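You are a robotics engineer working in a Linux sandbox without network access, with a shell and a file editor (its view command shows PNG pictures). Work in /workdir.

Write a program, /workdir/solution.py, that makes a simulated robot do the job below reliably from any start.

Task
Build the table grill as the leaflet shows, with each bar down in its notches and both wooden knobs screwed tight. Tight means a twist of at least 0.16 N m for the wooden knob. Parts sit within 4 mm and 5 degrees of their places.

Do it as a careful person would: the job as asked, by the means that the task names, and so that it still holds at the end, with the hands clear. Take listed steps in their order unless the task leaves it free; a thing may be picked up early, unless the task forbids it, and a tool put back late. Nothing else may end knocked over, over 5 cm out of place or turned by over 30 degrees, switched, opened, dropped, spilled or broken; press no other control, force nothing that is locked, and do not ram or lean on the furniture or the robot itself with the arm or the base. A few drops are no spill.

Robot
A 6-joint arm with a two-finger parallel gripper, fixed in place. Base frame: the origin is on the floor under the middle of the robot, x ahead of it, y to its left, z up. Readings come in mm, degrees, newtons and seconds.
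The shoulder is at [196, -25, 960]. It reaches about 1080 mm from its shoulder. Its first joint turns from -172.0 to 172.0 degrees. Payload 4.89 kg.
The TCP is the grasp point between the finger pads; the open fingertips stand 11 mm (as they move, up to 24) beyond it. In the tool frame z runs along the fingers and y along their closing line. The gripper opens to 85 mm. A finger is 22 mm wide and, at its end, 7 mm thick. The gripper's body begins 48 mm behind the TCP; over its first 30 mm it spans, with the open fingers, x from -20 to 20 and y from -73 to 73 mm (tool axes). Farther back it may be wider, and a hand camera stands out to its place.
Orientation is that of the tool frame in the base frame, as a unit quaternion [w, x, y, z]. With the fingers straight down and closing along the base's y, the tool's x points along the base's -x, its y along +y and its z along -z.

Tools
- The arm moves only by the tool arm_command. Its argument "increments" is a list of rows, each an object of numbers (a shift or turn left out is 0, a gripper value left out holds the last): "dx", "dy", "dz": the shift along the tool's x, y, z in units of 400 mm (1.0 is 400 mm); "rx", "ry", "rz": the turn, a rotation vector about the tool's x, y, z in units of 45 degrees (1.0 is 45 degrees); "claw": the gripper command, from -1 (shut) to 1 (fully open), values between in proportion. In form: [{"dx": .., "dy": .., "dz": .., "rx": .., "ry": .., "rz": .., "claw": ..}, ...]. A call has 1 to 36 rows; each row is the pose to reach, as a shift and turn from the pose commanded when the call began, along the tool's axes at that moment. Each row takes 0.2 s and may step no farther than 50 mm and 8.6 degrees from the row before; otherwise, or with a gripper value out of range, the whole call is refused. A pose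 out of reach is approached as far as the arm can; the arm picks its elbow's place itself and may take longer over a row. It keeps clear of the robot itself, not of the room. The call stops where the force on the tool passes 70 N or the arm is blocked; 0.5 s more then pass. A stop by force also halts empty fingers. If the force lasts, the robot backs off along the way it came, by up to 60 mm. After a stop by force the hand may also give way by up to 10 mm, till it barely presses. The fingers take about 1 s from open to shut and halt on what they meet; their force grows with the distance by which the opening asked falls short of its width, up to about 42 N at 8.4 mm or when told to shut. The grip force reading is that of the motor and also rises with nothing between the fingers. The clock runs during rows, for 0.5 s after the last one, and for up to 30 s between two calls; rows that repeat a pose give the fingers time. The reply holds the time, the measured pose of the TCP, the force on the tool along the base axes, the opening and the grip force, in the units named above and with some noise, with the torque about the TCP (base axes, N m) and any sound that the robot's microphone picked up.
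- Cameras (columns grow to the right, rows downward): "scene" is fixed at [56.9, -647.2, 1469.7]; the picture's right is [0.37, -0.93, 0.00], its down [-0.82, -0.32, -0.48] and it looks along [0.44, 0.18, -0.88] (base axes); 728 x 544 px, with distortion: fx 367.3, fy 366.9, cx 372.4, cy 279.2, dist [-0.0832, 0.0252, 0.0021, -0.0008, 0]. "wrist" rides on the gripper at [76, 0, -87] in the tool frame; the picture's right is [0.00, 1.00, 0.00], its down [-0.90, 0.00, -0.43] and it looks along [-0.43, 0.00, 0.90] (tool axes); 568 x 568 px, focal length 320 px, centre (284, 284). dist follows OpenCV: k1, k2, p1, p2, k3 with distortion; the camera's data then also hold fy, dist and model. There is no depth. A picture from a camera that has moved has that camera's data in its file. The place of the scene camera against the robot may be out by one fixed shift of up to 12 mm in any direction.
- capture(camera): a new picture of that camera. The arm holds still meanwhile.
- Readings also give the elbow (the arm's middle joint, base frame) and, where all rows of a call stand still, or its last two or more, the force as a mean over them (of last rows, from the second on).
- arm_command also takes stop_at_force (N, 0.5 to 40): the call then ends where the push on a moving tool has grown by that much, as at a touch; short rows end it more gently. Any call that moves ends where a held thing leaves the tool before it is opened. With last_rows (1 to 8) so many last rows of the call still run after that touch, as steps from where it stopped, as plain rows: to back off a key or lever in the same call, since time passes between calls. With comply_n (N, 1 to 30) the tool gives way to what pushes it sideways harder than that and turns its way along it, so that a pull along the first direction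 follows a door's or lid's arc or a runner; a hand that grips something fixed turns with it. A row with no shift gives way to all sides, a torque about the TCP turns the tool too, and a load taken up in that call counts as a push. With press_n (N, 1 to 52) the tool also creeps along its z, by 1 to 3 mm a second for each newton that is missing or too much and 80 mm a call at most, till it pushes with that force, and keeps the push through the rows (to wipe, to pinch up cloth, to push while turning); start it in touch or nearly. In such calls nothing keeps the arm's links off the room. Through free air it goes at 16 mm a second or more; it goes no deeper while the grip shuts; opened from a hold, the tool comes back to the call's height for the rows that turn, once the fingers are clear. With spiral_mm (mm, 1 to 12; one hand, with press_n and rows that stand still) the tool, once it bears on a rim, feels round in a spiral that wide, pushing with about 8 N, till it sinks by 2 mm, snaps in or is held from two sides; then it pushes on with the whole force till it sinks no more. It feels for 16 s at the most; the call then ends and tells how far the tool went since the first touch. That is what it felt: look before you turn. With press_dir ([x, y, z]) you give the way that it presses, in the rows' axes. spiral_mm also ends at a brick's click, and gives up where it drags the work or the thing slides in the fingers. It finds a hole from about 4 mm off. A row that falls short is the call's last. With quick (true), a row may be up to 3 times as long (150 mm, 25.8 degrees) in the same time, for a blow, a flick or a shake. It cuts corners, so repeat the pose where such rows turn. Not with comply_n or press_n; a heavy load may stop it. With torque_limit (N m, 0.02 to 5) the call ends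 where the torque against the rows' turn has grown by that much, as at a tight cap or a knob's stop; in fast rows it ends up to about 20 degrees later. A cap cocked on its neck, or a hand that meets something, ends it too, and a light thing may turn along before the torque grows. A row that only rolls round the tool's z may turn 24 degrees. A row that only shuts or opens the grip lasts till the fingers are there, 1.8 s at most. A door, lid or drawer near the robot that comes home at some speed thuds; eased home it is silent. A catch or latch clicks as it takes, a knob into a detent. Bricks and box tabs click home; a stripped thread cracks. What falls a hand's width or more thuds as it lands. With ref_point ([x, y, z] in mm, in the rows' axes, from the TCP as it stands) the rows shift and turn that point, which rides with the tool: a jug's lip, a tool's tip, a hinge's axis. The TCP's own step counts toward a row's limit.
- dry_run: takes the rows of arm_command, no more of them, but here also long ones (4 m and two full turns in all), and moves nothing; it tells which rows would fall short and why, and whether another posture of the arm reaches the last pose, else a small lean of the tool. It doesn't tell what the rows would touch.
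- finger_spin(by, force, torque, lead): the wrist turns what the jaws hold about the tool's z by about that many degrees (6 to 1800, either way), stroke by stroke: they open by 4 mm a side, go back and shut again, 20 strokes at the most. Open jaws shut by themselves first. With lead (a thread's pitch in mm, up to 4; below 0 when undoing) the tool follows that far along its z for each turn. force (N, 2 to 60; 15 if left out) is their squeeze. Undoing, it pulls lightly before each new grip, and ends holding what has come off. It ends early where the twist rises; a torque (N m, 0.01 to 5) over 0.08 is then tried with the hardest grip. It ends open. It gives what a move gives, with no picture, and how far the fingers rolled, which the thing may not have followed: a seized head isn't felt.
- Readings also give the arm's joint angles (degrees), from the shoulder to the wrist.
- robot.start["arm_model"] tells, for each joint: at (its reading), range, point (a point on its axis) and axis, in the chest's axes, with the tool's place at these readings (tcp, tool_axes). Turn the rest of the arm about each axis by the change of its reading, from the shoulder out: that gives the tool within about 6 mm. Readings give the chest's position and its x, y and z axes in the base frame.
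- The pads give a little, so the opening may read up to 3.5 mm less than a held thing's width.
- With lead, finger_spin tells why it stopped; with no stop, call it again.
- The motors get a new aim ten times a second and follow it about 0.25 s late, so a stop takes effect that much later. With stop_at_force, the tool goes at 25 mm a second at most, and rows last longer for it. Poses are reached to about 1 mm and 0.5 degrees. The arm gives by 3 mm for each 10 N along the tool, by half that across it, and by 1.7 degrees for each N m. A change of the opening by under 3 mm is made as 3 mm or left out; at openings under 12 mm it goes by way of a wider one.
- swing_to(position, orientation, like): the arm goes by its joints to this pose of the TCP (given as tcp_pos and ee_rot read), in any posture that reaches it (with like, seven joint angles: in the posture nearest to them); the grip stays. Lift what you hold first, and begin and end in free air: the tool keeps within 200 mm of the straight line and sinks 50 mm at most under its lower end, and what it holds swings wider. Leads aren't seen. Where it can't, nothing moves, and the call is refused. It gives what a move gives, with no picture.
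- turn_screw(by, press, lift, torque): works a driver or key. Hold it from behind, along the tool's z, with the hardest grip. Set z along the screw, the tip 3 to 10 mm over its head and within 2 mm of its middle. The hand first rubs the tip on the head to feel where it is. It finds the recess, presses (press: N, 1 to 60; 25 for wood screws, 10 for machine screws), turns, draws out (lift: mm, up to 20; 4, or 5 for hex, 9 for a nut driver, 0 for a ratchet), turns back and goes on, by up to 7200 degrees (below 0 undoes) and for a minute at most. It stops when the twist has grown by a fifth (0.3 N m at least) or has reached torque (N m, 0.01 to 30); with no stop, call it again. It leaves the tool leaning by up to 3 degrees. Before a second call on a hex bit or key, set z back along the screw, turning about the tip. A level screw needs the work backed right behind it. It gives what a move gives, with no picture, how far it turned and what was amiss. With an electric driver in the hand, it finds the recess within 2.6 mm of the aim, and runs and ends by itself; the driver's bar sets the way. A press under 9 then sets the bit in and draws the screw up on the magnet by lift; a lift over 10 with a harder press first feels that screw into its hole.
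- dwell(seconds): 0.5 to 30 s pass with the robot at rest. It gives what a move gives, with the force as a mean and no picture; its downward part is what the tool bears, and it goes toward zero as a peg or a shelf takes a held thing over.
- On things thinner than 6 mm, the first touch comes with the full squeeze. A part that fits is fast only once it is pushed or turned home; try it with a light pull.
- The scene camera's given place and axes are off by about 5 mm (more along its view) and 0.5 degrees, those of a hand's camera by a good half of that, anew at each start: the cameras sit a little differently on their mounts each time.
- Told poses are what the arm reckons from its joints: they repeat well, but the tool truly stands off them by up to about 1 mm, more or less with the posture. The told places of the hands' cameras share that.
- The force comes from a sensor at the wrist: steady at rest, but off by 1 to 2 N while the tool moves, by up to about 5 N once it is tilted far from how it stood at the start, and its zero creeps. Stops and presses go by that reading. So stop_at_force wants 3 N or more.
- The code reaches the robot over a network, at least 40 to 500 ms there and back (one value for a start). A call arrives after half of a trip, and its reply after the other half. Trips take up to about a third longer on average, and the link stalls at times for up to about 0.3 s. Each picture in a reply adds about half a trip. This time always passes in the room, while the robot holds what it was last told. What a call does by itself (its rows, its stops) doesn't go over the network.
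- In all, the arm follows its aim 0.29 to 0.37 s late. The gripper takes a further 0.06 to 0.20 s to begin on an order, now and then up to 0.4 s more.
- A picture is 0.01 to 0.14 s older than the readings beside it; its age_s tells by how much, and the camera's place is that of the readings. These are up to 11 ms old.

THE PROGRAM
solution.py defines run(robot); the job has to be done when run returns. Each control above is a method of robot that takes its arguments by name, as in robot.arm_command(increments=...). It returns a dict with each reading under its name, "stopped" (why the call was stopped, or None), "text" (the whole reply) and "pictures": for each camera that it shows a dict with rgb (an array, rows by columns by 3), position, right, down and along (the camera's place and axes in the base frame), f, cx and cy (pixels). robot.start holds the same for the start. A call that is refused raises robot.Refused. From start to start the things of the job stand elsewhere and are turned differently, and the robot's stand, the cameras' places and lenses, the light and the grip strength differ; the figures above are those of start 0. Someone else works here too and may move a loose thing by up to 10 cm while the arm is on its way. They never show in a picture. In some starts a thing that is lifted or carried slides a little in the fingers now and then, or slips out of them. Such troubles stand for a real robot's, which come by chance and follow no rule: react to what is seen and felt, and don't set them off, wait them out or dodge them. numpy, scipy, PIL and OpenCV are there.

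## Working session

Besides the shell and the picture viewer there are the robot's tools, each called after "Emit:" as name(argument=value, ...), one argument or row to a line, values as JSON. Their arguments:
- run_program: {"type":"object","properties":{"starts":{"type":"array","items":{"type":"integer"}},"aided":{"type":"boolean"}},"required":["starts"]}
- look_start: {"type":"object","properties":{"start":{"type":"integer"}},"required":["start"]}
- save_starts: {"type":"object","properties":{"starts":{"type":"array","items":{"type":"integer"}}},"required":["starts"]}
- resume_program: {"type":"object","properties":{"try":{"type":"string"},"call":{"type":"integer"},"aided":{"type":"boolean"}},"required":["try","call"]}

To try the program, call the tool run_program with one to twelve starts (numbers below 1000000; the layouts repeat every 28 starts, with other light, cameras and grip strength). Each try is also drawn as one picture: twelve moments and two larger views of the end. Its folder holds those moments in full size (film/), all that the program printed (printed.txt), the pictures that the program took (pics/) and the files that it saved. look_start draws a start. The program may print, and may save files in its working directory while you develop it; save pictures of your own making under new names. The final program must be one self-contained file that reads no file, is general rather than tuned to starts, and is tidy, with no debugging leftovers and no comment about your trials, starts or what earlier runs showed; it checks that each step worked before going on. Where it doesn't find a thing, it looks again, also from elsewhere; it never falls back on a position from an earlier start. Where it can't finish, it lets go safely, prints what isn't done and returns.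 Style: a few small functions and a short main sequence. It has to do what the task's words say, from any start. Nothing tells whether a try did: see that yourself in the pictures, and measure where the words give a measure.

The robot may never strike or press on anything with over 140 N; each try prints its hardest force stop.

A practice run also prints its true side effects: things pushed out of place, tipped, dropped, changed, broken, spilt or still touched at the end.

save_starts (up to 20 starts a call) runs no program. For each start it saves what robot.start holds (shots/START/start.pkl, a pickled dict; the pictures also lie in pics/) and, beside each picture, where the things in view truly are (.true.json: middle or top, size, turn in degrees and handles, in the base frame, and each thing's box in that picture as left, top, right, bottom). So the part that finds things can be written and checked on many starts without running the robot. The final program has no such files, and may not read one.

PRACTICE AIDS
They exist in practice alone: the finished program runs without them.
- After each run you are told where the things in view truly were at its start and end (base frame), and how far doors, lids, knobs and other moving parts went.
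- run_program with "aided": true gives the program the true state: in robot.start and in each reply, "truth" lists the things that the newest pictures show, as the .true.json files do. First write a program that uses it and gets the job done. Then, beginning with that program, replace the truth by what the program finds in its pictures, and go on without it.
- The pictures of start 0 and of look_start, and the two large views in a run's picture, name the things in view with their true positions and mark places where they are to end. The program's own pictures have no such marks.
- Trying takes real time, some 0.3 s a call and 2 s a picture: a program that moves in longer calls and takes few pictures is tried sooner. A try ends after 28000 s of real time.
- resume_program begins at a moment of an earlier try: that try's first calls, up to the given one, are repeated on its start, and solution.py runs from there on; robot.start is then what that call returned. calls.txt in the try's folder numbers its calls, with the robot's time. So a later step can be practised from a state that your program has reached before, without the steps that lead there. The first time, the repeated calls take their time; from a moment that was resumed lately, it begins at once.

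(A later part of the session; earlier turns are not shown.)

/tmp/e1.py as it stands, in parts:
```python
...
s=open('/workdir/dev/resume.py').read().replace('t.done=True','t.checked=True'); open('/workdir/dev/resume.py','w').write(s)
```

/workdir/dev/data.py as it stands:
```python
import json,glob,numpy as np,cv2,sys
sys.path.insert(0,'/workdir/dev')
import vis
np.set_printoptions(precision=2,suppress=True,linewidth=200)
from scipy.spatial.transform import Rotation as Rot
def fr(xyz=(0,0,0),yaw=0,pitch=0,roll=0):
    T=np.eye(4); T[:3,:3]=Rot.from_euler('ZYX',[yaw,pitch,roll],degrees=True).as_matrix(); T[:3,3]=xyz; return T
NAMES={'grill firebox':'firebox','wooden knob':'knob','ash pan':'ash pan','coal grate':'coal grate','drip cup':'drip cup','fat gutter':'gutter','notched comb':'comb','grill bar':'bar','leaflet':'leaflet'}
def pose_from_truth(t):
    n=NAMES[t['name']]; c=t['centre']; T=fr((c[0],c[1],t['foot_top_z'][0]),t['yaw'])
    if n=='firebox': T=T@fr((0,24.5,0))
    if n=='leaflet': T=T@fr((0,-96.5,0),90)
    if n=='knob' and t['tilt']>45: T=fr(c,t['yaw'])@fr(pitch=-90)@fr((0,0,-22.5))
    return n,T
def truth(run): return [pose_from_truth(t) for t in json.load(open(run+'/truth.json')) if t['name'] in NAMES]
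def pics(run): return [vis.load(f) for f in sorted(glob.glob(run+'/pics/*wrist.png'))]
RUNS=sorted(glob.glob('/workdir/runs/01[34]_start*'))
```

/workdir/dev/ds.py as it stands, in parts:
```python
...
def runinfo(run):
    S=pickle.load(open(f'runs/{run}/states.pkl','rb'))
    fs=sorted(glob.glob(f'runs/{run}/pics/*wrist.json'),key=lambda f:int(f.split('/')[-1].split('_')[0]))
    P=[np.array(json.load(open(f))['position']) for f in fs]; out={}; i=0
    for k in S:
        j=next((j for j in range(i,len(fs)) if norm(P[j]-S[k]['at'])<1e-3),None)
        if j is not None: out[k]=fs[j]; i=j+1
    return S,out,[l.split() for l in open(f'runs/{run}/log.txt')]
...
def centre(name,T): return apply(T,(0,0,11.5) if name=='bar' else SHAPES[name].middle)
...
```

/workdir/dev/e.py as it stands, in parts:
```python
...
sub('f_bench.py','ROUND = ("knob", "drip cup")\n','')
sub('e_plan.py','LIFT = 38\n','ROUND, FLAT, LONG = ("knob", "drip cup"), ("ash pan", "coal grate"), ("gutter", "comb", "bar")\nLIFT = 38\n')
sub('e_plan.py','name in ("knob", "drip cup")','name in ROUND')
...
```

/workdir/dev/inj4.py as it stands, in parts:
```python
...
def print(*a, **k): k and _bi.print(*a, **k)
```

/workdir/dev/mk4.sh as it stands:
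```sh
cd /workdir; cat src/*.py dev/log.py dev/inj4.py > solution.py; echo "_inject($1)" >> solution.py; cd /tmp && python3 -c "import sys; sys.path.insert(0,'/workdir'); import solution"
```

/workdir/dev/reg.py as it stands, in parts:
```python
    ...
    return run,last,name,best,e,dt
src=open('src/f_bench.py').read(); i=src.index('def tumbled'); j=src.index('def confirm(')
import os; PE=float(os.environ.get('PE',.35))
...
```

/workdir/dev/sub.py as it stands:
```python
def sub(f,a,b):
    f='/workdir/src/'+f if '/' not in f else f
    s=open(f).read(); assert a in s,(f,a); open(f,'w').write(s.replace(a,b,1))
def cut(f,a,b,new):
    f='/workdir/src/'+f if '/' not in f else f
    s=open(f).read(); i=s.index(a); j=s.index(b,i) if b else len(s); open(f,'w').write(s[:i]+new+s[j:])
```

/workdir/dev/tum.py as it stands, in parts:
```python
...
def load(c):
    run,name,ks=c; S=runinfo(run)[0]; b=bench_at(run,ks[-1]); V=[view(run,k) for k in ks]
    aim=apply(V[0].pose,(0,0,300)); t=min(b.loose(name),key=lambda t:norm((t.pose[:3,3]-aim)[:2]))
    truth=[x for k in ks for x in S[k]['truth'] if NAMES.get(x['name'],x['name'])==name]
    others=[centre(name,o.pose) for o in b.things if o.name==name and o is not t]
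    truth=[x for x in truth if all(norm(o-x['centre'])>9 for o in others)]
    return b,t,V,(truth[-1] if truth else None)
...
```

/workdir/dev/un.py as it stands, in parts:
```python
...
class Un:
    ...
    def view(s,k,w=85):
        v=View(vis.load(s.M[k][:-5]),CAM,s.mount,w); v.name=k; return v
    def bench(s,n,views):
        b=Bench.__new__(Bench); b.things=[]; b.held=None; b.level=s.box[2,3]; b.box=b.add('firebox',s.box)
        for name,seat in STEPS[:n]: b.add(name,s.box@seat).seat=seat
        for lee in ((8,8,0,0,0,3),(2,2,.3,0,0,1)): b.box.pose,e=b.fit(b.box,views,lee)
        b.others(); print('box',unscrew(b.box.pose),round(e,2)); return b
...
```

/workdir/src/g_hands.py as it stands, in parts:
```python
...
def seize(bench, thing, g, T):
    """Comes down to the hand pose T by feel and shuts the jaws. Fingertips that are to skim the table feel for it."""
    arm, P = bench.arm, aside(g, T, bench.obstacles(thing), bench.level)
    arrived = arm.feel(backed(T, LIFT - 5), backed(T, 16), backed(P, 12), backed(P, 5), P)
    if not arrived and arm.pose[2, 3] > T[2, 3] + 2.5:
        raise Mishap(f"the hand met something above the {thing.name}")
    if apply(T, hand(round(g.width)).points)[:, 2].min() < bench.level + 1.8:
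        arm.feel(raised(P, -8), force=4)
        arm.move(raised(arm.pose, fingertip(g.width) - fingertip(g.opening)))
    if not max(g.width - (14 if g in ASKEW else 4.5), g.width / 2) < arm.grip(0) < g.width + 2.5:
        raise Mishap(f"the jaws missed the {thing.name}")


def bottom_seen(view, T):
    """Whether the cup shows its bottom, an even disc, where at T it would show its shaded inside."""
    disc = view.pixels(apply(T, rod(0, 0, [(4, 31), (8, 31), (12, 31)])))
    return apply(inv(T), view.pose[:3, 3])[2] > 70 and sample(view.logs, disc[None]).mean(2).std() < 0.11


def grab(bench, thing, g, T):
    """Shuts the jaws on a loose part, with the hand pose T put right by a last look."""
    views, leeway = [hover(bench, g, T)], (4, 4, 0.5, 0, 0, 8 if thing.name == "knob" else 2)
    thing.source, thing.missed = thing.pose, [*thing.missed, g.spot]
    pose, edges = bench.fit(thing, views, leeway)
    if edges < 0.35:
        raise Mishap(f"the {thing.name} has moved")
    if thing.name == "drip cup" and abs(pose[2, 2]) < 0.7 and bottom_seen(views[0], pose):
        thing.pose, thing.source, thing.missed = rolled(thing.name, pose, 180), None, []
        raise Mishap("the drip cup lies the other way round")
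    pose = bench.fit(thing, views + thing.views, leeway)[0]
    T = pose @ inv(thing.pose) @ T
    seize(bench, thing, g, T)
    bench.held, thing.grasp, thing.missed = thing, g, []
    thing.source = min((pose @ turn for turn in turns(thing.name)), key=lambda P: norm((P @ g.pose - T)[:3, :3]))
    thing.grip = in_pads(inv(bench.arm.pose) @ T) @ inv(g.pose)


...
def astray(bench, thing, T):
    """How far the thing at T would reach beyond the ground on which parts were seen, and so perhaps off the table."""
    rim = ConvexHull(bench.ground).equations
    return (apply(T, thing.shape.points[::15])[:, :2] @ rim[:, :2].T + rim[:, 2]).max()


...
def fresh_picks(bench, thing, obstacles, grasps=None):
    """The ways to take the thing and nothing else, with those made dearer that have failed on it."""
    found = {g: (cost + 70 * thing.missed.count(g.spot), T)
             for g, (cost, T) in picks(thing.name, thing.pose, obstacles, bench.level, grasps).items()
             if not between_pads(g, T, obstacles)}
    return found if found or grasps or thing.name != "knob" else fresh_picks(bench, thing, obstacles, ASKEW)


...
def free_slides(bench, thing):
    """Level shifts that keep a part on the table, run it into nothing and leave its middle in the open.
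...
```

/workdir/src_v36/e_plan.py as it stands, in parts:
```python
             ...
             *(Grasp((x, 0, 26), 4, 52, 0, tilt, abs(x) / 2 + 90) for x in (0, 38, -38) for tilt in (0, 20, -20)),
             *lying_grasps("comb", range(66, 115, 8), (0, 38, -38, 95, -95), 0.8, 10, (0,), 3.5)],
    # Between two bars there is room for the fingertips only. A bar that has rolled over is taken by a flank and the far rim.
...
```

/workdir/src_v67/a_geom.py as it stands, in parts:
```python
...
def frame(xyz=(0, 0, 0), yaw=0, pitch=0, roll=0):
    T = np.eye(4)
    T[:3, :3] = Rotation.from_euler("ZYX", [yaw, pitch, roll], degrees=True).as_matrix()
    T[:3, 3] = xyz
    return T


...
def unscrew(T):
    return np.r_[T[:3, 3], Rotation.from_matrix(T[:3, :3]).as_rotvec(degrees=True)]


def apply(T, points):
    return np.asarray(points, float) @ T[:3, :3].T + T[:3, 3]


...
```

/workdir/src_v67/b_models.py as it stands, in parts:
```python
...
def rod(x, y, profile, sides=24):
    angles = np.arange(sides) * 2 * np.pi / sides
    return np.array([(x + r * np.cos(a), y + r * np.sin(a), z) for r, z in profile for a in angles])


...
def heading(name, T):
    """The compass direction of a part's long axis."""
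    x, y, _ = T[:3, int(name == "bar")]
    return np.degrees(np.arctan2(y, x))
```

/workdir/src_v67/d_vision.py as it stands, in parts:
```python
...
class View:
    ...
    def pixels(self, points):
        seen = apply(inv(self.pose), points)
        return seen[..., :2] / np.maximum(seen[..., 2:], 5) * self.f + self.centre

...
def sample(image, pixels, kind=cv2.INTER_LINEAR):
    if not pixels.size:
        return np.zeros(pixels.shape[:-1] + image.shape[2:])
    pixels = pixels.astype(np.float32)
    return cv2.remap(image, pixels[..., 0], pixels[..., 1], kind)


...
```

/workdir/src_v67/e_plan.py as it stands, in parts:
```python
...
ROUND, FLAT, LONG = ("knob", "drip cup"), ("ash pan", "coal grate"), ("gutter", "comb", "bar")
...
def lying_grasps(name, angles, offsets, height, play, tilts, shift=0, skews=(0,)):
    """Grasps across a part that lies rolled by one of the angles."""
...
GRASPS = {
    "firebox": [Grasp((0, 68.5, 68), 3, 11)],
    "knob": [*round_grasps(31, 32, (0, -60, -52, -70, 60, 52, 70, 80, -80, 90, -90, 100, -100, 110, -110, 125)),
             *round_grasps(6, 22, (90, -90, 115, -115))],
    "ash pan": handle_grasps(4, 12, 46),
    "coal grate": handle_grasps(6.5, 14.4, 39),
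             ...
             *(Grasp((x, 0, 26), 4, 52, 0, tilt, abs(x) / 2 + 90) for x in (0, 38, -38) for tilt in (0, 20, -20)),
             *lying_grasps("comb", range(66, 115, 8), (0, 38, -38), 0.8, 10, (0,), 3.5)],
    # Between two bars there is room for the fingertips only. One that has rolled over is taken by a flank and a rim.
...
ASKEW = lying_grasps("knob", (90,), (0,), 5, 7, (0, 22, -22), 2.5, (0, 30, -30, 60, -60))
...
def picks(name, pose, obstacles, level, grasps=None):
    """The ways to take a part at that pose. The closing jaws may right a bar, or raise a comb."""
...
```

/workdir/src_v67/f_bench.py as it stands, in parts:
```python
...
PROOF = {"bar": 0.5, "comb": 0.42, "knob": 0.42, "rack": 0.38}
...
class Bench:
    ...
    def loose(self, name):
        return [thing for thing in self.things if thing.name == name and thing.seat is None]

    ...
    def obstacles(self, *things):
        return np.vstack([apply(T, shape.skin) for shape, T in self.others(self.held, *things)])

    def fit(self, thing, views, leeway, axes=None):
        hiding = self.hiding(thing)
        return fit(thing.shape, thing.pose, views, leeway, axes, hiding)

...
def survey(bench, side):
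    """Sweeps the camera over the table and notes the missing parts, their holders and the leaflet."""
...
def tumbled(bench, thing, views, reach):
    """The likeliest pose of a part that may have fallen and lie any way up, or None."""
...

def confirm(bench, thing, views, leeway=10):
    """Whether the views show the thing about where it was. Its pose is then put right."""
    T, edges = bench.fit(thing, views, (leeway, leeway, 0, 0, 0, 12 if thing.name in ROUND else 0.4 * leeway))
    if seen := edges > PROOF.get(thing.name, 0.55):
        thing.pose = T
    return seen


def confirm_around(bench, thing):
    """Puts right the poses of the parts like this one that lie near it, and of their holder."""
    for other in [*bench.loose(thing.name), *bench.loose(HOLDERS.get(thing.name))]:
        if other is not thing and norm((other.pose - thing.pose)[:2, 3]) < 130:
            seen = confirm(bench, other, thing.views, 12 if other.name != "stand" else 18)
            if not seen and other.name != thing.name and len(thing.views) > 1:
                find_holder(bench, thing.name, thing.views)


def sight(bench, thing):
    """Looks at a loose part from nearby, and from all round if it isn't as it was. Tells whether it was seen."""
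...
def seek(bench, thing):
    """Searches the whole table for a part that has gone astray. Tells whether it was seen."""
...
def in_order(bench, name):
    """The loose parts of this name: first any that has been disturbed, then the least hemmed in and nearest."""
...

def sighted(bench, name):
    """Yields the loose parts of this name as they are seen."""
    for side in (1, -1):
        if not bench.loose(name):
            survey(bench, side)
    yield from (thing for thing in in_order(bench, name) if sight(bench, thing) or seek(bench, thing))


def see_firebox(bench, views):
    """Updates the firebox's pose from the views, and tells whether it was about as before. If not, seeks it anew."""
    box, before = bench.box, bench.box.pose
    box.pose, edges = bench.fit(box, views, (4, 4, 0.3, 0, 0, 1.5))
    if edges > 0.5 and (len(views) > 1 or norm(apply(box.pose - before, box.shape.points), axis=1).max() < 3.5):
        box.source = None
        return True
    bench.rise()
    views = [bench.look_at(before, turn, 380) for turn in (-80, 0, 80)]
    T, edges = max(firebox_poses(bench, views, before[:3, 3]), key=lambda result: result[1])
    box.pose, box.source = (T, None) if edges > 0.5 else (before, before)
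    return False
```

```bash
cd /workdir && cat dev/sub.py dev/pk.py && python - <<'E'
import sys; sys.path.insert(0,'dev')
from sub import *
cut('src/g_hands.py','def bottom_seen','def grab','''def bottom_seen(view, T):
    """Whether the cup shows its even bottom where, at T, it would show its rim round the darker inside."""
    inside, rim = (np.median(sample(view.logs, view.pixels(apply(T, rod(0, 0, rings)))[None]).mean(2))
                   for rings in ([(4, 31), (8, 31), (12, 31)], [(16.2, 31)]))
    return apply(inv(T), view.pose[:3, 3])[2] > 70 and rim < inside + 0.15


''')
E
grep -n -A8 'def bottom_seen' src/g_hands.py; sed -n '/^29[0-9] /,/^42[0-9] /p' runs/068_start17/log.txt | cut -c1-170 | head -90
```

```text
def sub(f,a,b):
    f='/workdir/src/'+f if '/' not in f else f
    s=open(f).read(); assert a in s,(f,a); open(f,'w').write(s.replace(a,b,1))
def cut(f,a,b,new):
    f='/workdir/src/'+f if '/' not in f else f
    s=open(f).read(); i=s.index(a); j=s.index(b,i) if b else len(s); open(f,'w').write(s[:i]+new+s[j:])
# tiles of wrist pictures: pk.py run call call ...
import sys,glob,json,cv2,numpy as np
def caps(run):
    c=[int(l.split()[0]) for l in open(f'/workdir/runs/{run}/calls.txt') if 'capture' in l]
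    fs=sorted(glob.glob(f'/workdir/runs/{run}/pics/*_wrist.json'),key=lambda f:int(f.split('/')[-1].split('_')[0]))[1:]
    return dict(zip(c,fs))
def tile(f,txt,n=400):
    im=cv2.resize(cv2.imread(f[:-5]+'.png'),(n,n),interpolation=cv2.INTER_AREA); cv2.putText(im,txt,(5,18),0,.6,(0,255,255),2); return im
if __name__=='__main__':
    T=[]; run=None
    for a in sys.argv[1:]:
        if 'start' in a: run=a; M=caps(run); continue
        k=min(c for c in M if c>=int(a)); T.append(tile(M[k],f'{run[9:]} {k}',420))
    T+=[T[0]*0]*(-len(T)%3)
    cv2.imwrite('/workdir/t.png',np.vstack([np.hstack(T[i:i+3]) for i in range(0,len(T),3)]))
33:def bottom_seen(view, T):
34-    """Whether the cup shows its even bottom where, at T, it would show its rim round the darker inside."""
35-    inside, rim = (np.median(sample(view.logs, view.pixels(apply(T, rod(0, 0, rings)))[None]).mean(2))
36-                   for rings in ([(4, 31), (8, 31), (12, 31)], [(16.2, 31)]))
37-    return apply(inv(T), view.pose[:3, 3])[2] > 70 and rim < inside + 0.15
38-
39-
40-def grab(bench, thing, g, T):
41-    """Shuts the jaws on a loose part, with the hand pose T put right by a last look."""
290 1147   fit comb 1 10 0.62 [-0.4 -0.1 -0.  -0.  -0.  -0. ]  true[-0.9 -0.2 -1.1] tilt0
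290 1147   fit comb 1 12 0.57 [-0.3 -0.2 -0.  -0.  -0.  -0.1]  true[-1.  -0.8 -1.1] tilt0
290 1147   fit stand 1 18 0.69 [-0.3 -0.5 -0.  -0.  -0.  -0.1]  
290 1147 sight comb True true[-0.9 -0.2 -1.1] tilt0 cpu0
290 1147   grasp 0 w4 lean 0 slant 0 q6 88
290 1147 take comb  
293 1166   fit comb 1 4 0.82 [ 0.6 -0.1  0.  -0.  -0.  -0. ]  true[-1.5 -0.1 -1.2] tilt0
293 1166   fit comb 2 4 0.71 [ 0.5 -0.1 -0.5 -0.  -0.  -0. ]  true[-1.4 -0.1 -0.6] tilt0
294 1170     arm_co stop_a=5 [726.7  86.4 806.1] F [0.5 0.5 0.7] Mz 0.02 w 13.7 
295 1172     arm_co [726.8  86.4 806.2] F [0.8 0.5 1. ] Mz 0.06 w 4.2 
298 1179     arm_co [727.   86.1 945.9] F [0.  0.6 0. ] Mz -0.01 w 0.0 
298 1179 !! MISHAP take .
298 1179 build_in comb 
305 1196   fit comb 3 12 0.45 [-5.1  0.3 -0.  -0.  -0.   0.1]  true[ 1.1 -0.1 -1.1] tilt8
305 1196   fit stand 3 18 0.31 [-0.  -0.5 -0.  -0.  -0.   0. ]  
305 1196 find_holder [709.   86.4] cpu1
305 1196 tumbled none cpu16
305 1196 sight comb False true[-20.4  -0.1  -0.6] tilt54 cpu17
305 1196 seek comb
323 1239 tumbled none cpu24
341 1293 tumbled true[154.4,-244.,-69.4],tilt8/160 cpu24
347 1331 tumbled none cpu16
347 1331 sight comb False true[ 154.4 -244.   -69.4] tilt8 cpu16
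349 1351   fit comb 1 10 0.43 [-0.3  0.2 -0.   0.  -0.   0. ]  true[ 1.3 -0.3 -1.1] tilt8
349 1351   fit stand 1 18 0.40 [ 0.1  0.5 -0.  -0.  -0.   0. ]  
349 1351 sight comb True true[ 1.3 -0.3 -1.1] tilt8 cpu0
349 1351   grasp 0 w4 lean 0 slant -0 q6 88
349 1351 take comb  
352 1368   fit comb 1 4 0.54 [ 0.  -0.3 -0.   0.  -0.  -0.4]  true[ 1.3  0.  -1.1] tilt8
352 1368   fit comb 2 4 0.48 [-0.1 -0.1  0.  -0.  -0.  -0.2]  true[ 1.4 -0.1 -1.2] tilt8
353 1371     arm_co stop_a=5 [683.7  88.2 817.1] F [ 1.7 -0.2  1.3] Mz 0.01 w 14.4 row 12: the force on the tool
353 1371 !! MISHAP take the hand met something above the comb
353 1371 build_in comb 
360 1388 tumbled none cpu14
360 1388 sight comb False true[ 154.4 -244.   -69.4] tilt8 cpu15
360 1388 seek comb
378 1430 tumbled none cpu22
396 1481 tumbled true[155.4,-242.5,-72.2],tilt8/160 cpu24
402 1519 tumbled none cpu14
402 1519 sight comb False true[ 155.4 -242.5  -72.2] tilt8 cpu14
408 1547   fit stand 3 18 0.40 [-0.   0.5  0.  -0.  -0.   0.1]  
408 1547 find_holder [709.   86.8] cpu1
408 1547 tumbled true[-1.4,0.2,-1.1],tilt8/9 cpu17
408 1547 sight comb True true[-1.4  0.2 -1.1] tilt8 cpu18
408 1547   grasp 5 w4 lean 9 slant 9 q6 84
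408 1547 take comb  
412 1584   fit comb 1 4 0.86 [0.5 0.3 0.  0.  0.  0. ]  true[-1.9 -0.1 -1.1] tilt8
412 1584   fit comb 4 4 0.72 [ 0.2  0.  -0.1 -0.   0.  -0. ]  true[-1.6  0.2 -1. ] tilt8
413 1588     arm_co stop_a=5 [680.3  50.1 815. ] F [ 2.2 -0.2  1.4] Mz 0.0 w 14.1 row 12: the force on the tool
413 1588 !! MISHAP take the hand met something above the comb
413 1588 build_in comb 
420 1605   fit stand 3 18 0.42 [-0.1  0.2  0.   0.  -0.  -0.1]  
```

```bash
cd /workdir/dev && python pk.py 068_start17 300 303 305 412 068_start12 197 202
```

```text
(no output)
```

View /workdir/t.png

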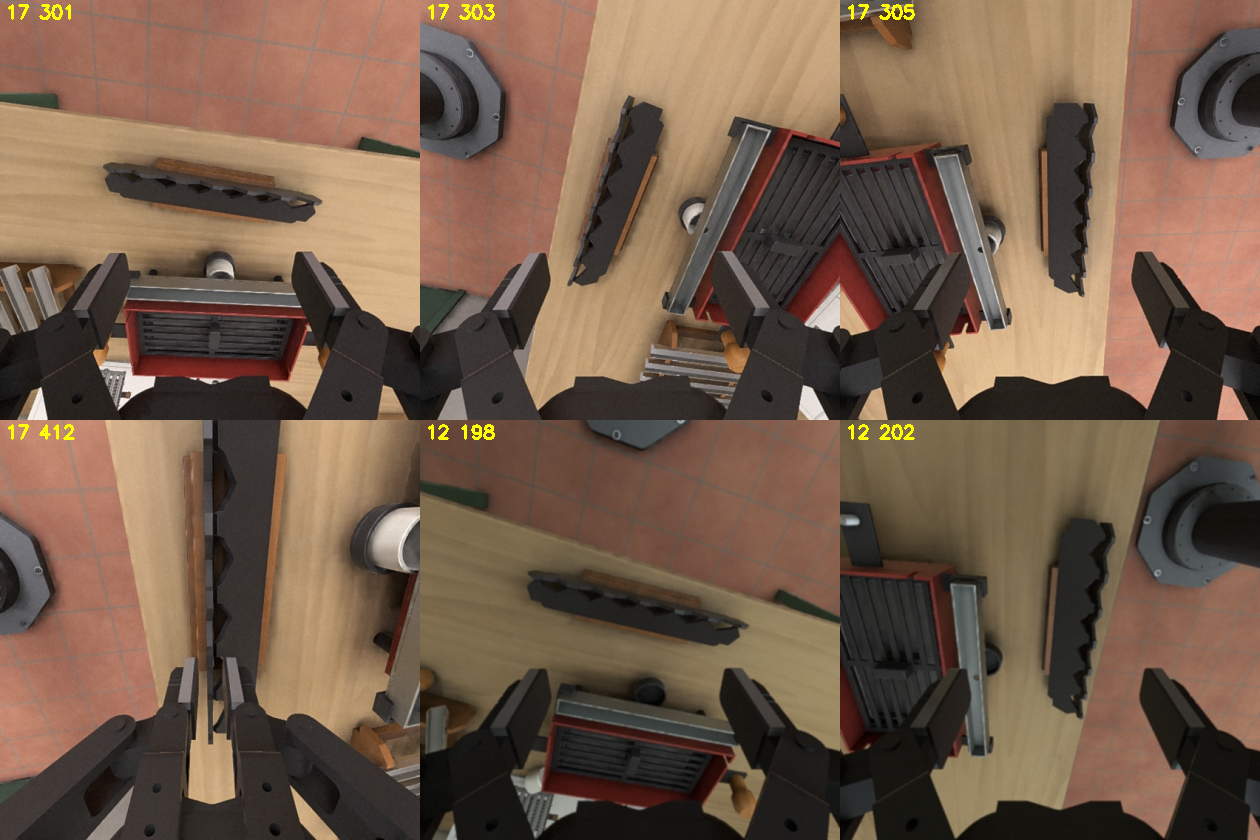

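```bash
cd /workdir/dev && cat tum.py lib.py; sed -n '/^19[5-9] /,/^25[6-9] /p' ../runs/068_start12/log.txt | cut -c1-150 | head -40
```

```text
# offline test of tumbled on logged calls. usage: tum.py runglob [filter]
from ds import *
import os
def cases(pattern):
    out=[]
    for d in sorted(glob.glob(f'runs/{pattern}')):
        run=d[5:]; S,F,L=runinfo(run); name=None; seen=set()
        for i,l in enumerate(L):
            if l[2]=='build_in': name=' '.join(l[3:])
            if l[2]=='seek': seek=int(l[0])
            if l[2]=='tumbled':
                k=int(l[0]); ks=[c for c in S if c<=k]; prev=[m[2] for m in L[:i] if m[2] in('seek','sight','tumbled','build_in')]
                gap=k-max([int(m[0]) for m in L[:i] if m[2] in('seek','sight','tumbled','build_in')])
                n=9 if gap>14 else 3
                if ks[-1]!=k or any(c not in F for c in ks[-n:]): continue
                out.append((run,name,tuple(ks[-n:])))
    return out
def load(c):
    run,name,ks=c; S=runinfo(run)[0]; b=bench_at(run,ks[-1]); V=[view(run,k) for k in ks]
    aim=apply(V[0].pose,(0,0,300)); t=min(b.loose(name),key=lambda t:norm((t.pose[:3,3]-aim)[:2]))
    truth=[x for k in ks for x in S[k]['truth'] if NAMES.get(x['name'],x['name'])==name]
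    others=[centre(name,o.pose) for o in b.things if o.name==name and o is not t]
    truth=[x for x in truth if all(norm(o-x['centre'])>9 for o in others)]
    return b,t,V,(truth[-1] if truth else None)
def job(c):
    b,t,V,tr=load(c); t0=time.process_time(); T=tumbled(b,t,V,330 if len(V)==3 else 700); dt=time.process_time()-t0
    tag=f"{c[0][4:]} {c[1].split()[-1]} {c[2][-1]} n{len(V)} "
    if tr is None: return ('none' if T is None else 'FALSE'),tag,dt
    tag+=f"tilt{tr['tilt']} off{norm((np.array(tr['centre'])-centre(t.name,t.pose))[:2]):.0f} "
    if T is None: return 'MISS',tag,dt
    e=norm(np.array(tr['centre'])-centre(t.name,T)); a=abs(np.degrees(np.arccos(T[2,2]*.99999))-tr['tilt'])
    return ('ok' if e<4.5 and a<(6 if t.name not in ROUND else 15) else 'near' if e<40 else 'WRONG'),tag+f'e{e:.0f} a{a:.0f}',dt
if __name__=='__main__':
    from multiprocessing import Pool; import collections
    C=[c for p in sys.argv[1].split(',') for c in cases(p)]
    if len(sys.argv)>2: C=[c for c in C if (lambda b,t,V,tr,n:eval(sys.argv[2]))(*load(c),len(c[2]))]
    R=Pool(2).map(job,C,1)
    for k,tag,dt in R:
        if k not in('ok','none'): print(k,tag)
    print(collections.Counter(r[0] for r in R),'cpu mean %.0f max %.0f'%(np.mean([r[2] for r in R]),max(r[2] for r in R)))
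import sys,time; sys.path.insert(0,'/workdir/dev')
from data import *
import glob as _g
exec('\n'.join(open(f).read() for f in sorted(_g.glob('/workdir/src/[a-y]_*.py'))))
CAM=np.array([[0,-.903,-.43,76],[1,0,0,0],[0,-.43,.903,-87.5],[0,0,0,1]])
def mkview(p,width=85,mount=np.eye(4)):
    v=View(p,CAM,mount,width); v.name=p['name']; return v
def overlay(view,items,scale=2,crop=True,pad=15):
    im=cv2.resize((255*(view.rgb[:,:,::-1]/255.)**.7).astype(np.uint8),None,fx=scale,fy=scale,interpolation=cv2.INTER_CUBIC); U=[]
    for k,(sh,T) in enumerate(items):
        pr=view.outline(sh,T,[])
        if not pr.shape[1]: continue
        u=view.pixels(apply(T,pr[0])); U.append(u)
        for p in (u+.5)*scale-.5: cv2.circle(im,(int(p[0]*16),int(p[1]*16)),14,[(0,255,0),(255,80,0),(255,0,255),(0,255,255)][k%4],-1,cv2.LINE_AA,4)
    if not crop or not U: return im
    U=np.vstack(U); a=np.maximum((U.min(0)-pad)*scale,0).astype(int); b=((U.max(0)+pad)*scale).astype(int)
    return im[a[1]:b[1],a[0]:b[0]]
195  737     arm_co [560.7 155.3 944.3] F [-0.1  0.2 -0.2] Mz -0.02 w 0.0 
195  737 !! MISHAP take .
195  737 build_in comb 
202  753   fit comb 3 12 0.48 [-8.3 -0.5 -0.   0.  -0.   0. ]  true[ 3.1 -1.2 -0.1] tilt8
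202  753   fit stand 3 18 0.25 [ 1.2  0.2  0.   0.  -0.   0. ]  
202  753 find_holder [537.8 155.5] cpu0
202  753 tumbled true[1.2,-0.9,-0.1],tilt54/54 cpu16
202  753 sight comb True true[ 1.2 -0.9 -0.1] tilt54 cpu17
202  753 detour comb goals 84 found False cpu3
204  786   fit comb 1 10 0.37 [ 0.3  0.1 -0.   0.  -0.   0.3]  true[ 2.7 -1.4 -0.1] tilt8
208  796   fit comb 3 12 0.62 [-0.1  0.1 -0.   0.   0.   0. ]  true[ 1.3 -1.  -0.1] tilt54
208  796   fit stand 3 18 0.57 [ 0.   0.4 -0.   0.  -0.   0. ]  
208  796 tumbled none cpu9
208  796 sight comb False true[ 3.1 -1.2 -0.1] tilt8 cpu10
208  796 seek comb
226  831 tumbled true[0.4,-1.3,0.2],tilt8/8 cpu26
232  871   fit comb 3 12 0.57 [ 0.1 -0.1 -0.   0.   0.  -0. ]  true[ 1.2 -0.9 -0.1] tilt54
232  871   fit stand 3 18 0.59 [ 0. -0. -0. -0. -0.  0.]  
232  871 tumbled none cpu15
232  871 sight comb False true[ 0.4 -1.3  0.2] tilt8 cpu16
250  913 tumbled true[0.9,-1.5,-0.3],tilt8/7 cpu34
256  957   fit comb 3 12 0.58 [ 0.1 -0.1 -0.   0.   0.  -0. ]  true[ 1.1 -0.9 -0.1] tilt54
```

```bash
cd /workdir && cat dev/ds.py | head -50; cat > dev/cb1.py <<'E'
from tum import *
def show(c):
    b,t,V,tr=load(c)
    g=globals(); old=g['evidence']; log=[]
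    import lib
    def ev(T,o):
        e=old(T,o); log.append((round(e),centre(t.name,T).round(),round(np.degrees(np.arccos(T[2,2]*.99999))))); return e
    tumbled.__globals__['evidence']=ev
    T=tumbled(b,t,V,330); tumbled.__globals__['evidence']=old
    print(c,tr and (tr['centre'],tr['tilt']),[(x['centre'],x['tilt']) for x in runinfo(c[0])[0][c[2][-1]]['truth'] if 'comb' in x['name']]); print(sorted(log[-12:],key=lambda x:-x[0])[:3])
for c in [('068_start12','comb',(204,206,208)),('068_start12','comb',(228,230,232)),('068_start17','comb',(301,303,305))]: show(c)
E
export OMP_NUM_THREADS=1 OPENBLAS_NUM_THREADS=1; python dev/cb1.py
```

```text
from lib import *
import pickle,re,functools
np.set_printoptions(precision=1,suppress=True,linewidth=200)
NAMES={'grill firebox':'firebox','wooden knob':'knob','fat gutter':'gutter','notched comb':'comb','grill bar':'bar'}
@functools.lru_cache(None)
def runinfo(run):
    S=pickle.load(open(f'runs/{run}/states.pkl','rb'))
    fs=sorted(glob.glob(f'runs/{run}/pics/*wrist.json'),key=lambda f:int(f.split('/')[-1].split('_')[0]))
    P=[np.array(json.load(open(f))['position']) for f in fs]; out={}; i=0
    for k in S:
        j=next((j for j in range(i,len(fs)) if norm(P[j]-S[k]['at'])<1e-3),None)
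        if j is not None: out[k]=fs[j]; i=j+1
    return S,out,[l.split() for l in open(f'runs/{run}/log.txt')]
def view(run,k):
    S,F,_=runinfo(run); s=S[k]; v=View(vis.load(F[k][:-5]),s['camera'],s['mount'],s['width']); v.name=F[k]; return v
def bench_at(run,k):
    s=runinfo(run)[0][k]; b=Bench.__new__(Bench); b.things=[]; b.held=None; b.level=s['level']; b.camera=s['camera']; b.mount=s['mount']; b.ground=np.zeros((0,2))
    for n,T,seat,grip in s['things']:
        t=b.add(n,T); t.seat=seat
    b.box=b.things[0]
    S=runinfo(run)[0]; s0=next(S[j] for j in S if len(S[j]['things'])>8)
    b.ground=np.vstack([apply(T,SHAPES[n].points)[:,:2] for n,T,_,_ in s0['things'] if n not in('firebox','leaflet','rack','stand')])
    return b
def centre(name,T): return apply(T,(0,0,11.5) if name=='bar' else SHAPES[name].middle)
def true_of(s,name,T):
    c=centre(name,T); L=[t for t in s['truth'] if NAMES.get(t['name'],t['name'])==name]
    return min(L,key=lambda t:norm(c-t['centre'])) if L else None
def err(s,name,T):
    t=true_of(s,name,T); return np.array(t['centre'])-centre(name,T) if t else np.full(3,np.nan)
RUNS=[f'024_start{s}' for s in (0,1,5,6,7,12,16,22)]+['020_start10','020_start18']
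('068_start12', 'comb', (204, 206, 208)) ([517.0, 153.0, 781.0], 8) [([517.0, 153.0, 781.0], 8), ([539.0, 153.0, 781.0], 54), ([538.0, 154.0, 758.0], 0)]
[(13, array([868.,  -2., 813.]), 45), (13, array([869.,  -4., 813.]), 140), (12, array([865.,   1., 815.]), 46)]
('068_start12', 'comb', (228, 230, 232)) ([517.0, 153.0, 781.0], 8) [([517.0, 153.0, 781.0], 8), ([539.0, 153.0, 781.0], 54), ([538.0, 154.0, 758.0], 0)]
[(21, array([517., 155., 781.]), 9), (19, array([517., 155., 781.]), 9), (15, array([ 300., -187.,  785.]), 5)]
('068_start17', 'comb', (301, 303, 305)) ([708.0, 86.0, 781.0], 54) [([686.0, 88.0, 781.0], 8), ([708.0, 86.0, 781.0], 54), ([708.0, 87.0, 758.0], 0)]
[(9, array([ 406., -137.,  786.]), 74), (9, array([ 405., -141.,  787.]), 53), (9, array([ 408., -136.,  791.]), 44)]
```

```bash
cd /workdir && python - <<'E'
import sys; sys.path.insert(0,'dev')
from sub import *
cut('f_bench.py','def confirm(','def confirm_around','''def confirm(bench, thing, views, leeway=10):
    """Whether the views show the thing about where it was, a comb perhaps leaning. Its pose is then put right."""
    axes = frame(apply(thing.pose, thing.shape.middle), heading(thing.name, thing.pose))
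    twist = 12 if thing.name in ROUND else 0.4 * leeway
    for lean in (0, 10) if thing.name == "comb" else (0,):
        T, edges = bench.fit(thing, views, (leeway, leeway, 0, lean, 0, twist), axes)
        if edges > PROOF.get(thing.name, 0.55):
            thing.pose = T
            return True
    return False


''')
cut('f_bench.py','def sighted(','def see_firebox','''def sighted(bench, name):
    """Yields the loose parts of this name as they are seen; last those that have to be searched for."""
    for side in (1, -1):
        if not bench.loose(name):
            survey(bench, side)
    things = in_order(bench, name)
    yield from (thing for thing in things if sight(bench, thing))
    yield from (thing for thing in things if thing.source is not None and seek(bench, thing))


''')
sub('g_hands.py','''    if not arrived and arm.pose[2, 3] > T[2, 3] + 2.5:
''','''    spare_depth = 16 if thing.name == "comb" and g.cost < 40 else 2.5
    if not arrived and arm.pose[2, 3] > T[2, 3] + spare_depth:
''')
E
cd dev; python pk.py 068_start20 357 359 361 068_start12 80 146 149
```

```text
(no output)
```

View /workdir/t.png

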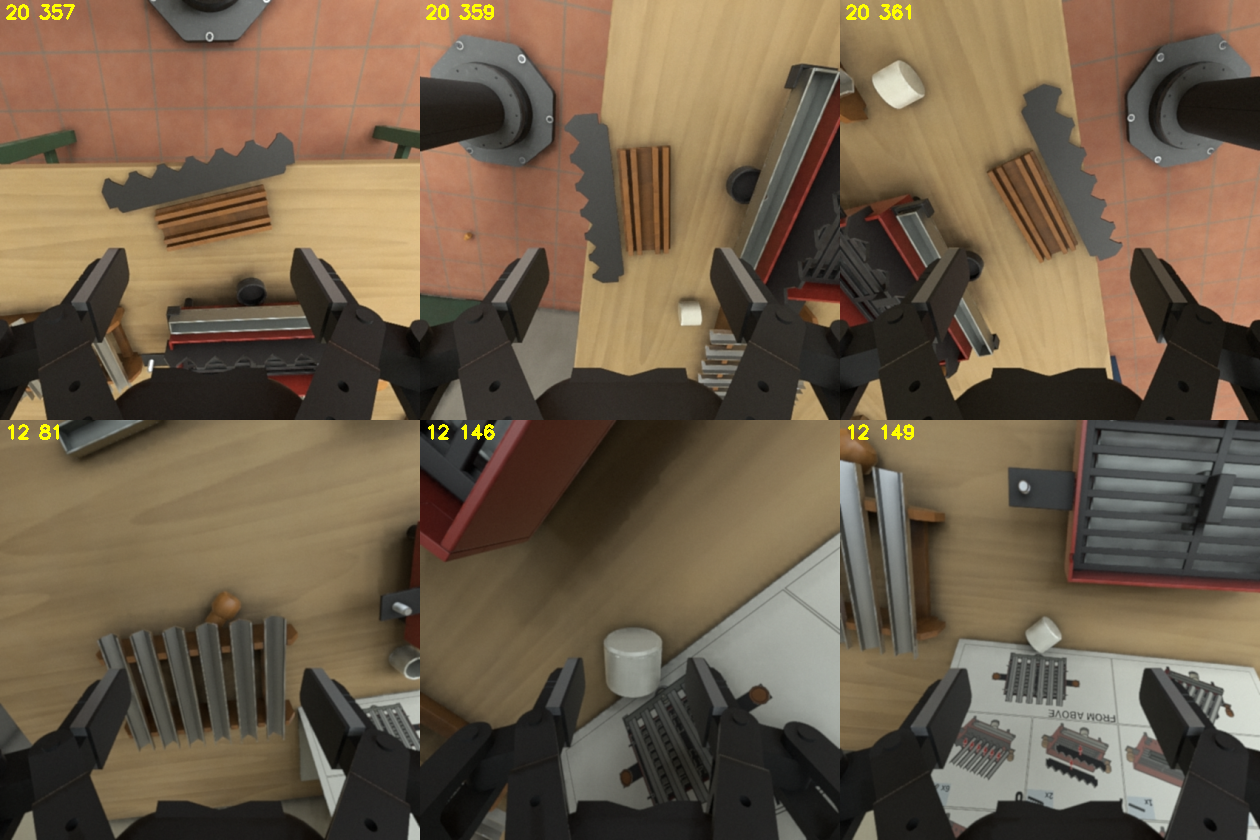

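```bash
cd /workdir && cat > dev/cb2.py <<'E'
from tum import *
b,t,V,tr=load(('068_start20','comb',(357,359,361))); t.pose=tumbled(b,t,V,330); st=b.loose('stand')[0]
print(tr, unscrew(inv(st.pose)@frame(apply(t.pose,t.shape.middle),heading('comb',t.pose))))
ob=b.obstacles(t)
print('astray',astray(b,t,t.pose),'slides',[(s[:2,3].round()) for s in free_slides(b,t)][:8])
for x in (76,-76,95,-95,114,-114):
    G=lying_grasps("comb", range(66, 115, 8), (x,), 0.8, 10, (0,), 3.5)
    print(x,[round(g.width,1) for g in G][6],len(picks('comb',t.pose,ob,b.level,G)))
b,t,V,tr=load(('068_start12','knob',(81,))); ob=b.obstacles(t); t.missed=[]
S=fresh_picks(b,t,ob); print(tr,[(GRASPS['knob']+ASKEW).index(g) for g in S],[round(c) for c,_ in S.values()],len(picks('knob',t.pose,ob,b.level,ASKEW)))
E
export OMP_NUM_THREADS=1 OPENBLAS_NUM_THREADS=1; python dev/cb2.py; cat dev/inj5.py; grep -h -i -o 'weigh[^.]*\.' runs/068_start20/*.txt | head -3
```

```text
{'name': 'notched comb', 'centre': [497.0, -26.0, 752.0], 'size': [252.0, 4.0, 51.0], 'yaw': -76.0, 'tilt': 90, 'foot_top_z': [750.0, 754.0]} [-11.   62.4   1.9  -0.   -0.    3.2]
astray 69.7588187329801 slides []
76 51.0 0
-76 51.0 0
95 45.9 2
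-95 45.9 0
114 51.0 2
-114 51.0 2
{'name': 'wooden knob', 'centre': [738.0, -122.0, 766.0], 'size': [32.0, 32.0, 45.0], 'yaw': 46.0, 'tilt': 90, 'foot_top_z': [747.0, 785.0]} [] [] 0

# ---- dev: lay the cup on its side and each comb flat first
_br=bring; _ev=evidence
def evidence(T,o):
    r=_ev(T,o)
    if not _S.depth: _b(f'E{r:.0f}')
    return r
def bring(b,name,seat):
    t=next((t for t in in_order(b,name) if getattr(t,'k',0)<(2 if name=='drip cup' else 1)),None)
    if t is None or name not in('drip cup','comb') or (name=='comb' and any(getattr(o,'k',0) for o in b.loose(name))): return _br(b,name,seat)
    if name=='drip cup' and getattr(t,'k',0)==1:
        t.k=2; sight(b,t); t.pose=rolled(name,t.pose,180*(int(b.box.pose[0,3])%2)); return _br(b,name,seat)
    sight(b,t); obs=b.obstacles(t); starts=fresh_picks(b,t,obs); rng=np.random.default_rng(int(b.box.pose[0,3]*100)+_S.n); t.k=1
    if name=='drip cup':
        P=free_places(b,t,90)
        for i in rng.permutation(len(P)):
            if way:=best_way(starts,ways(name,[P[i]],obs,b.level,starts)): take(b,t,*way[:2]); return set_down(b,way[2]@inv(way[0].pose))
    else:
        P=free_places(b,t,0)
        for i in rng.permutation(min(len(P),12)):
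            if way:=best_way(starts,ways(name,[raised(P[i],3)],obs,b.level,starts)):
                take(b,t,*way[:2]); T=way[2]; b.travel(over(T,b.level)); b.arm.move(raised(T,4)); b.arm.grip(40); b.held=None
                b.arm.follow(line(b.arm.aim,b.arm.aim@frame((0,38*rng.choice([-1,1]),0)),6)); b.arm.grip(60); t.pose=t.source=P[i]; _b('TOPPLED'); return
_S.patience=2
_pt=put
def put(b,seat):
    if b.held.name in('knob','gutter') and not getattr(_S,b.held.name,0):
        setattr(_S,b.held.name,1); b.travel(over(raised(b.box.pose@seat@inv(b.held.grip),lift_of(seat)),b.level)); raise Mishap('on purpose')
    return _pt(b,seat)
```

```bash
cd /workdir && python - <<'E'
import sys; sys.path.insert(0,'dev')
from sub import *
sub('e_plan.py','range(66, 115, 8), (0, 38, -38), 0.8','range(66, 115, 8), (0, 38, -38, 95, -95), 0.8')
E
sh dev/mk4.sh '{"comb":[0]},[6,7]'; tail -1 solution.py
```

```text
_inject({"comb":[0]},[6,7])
```

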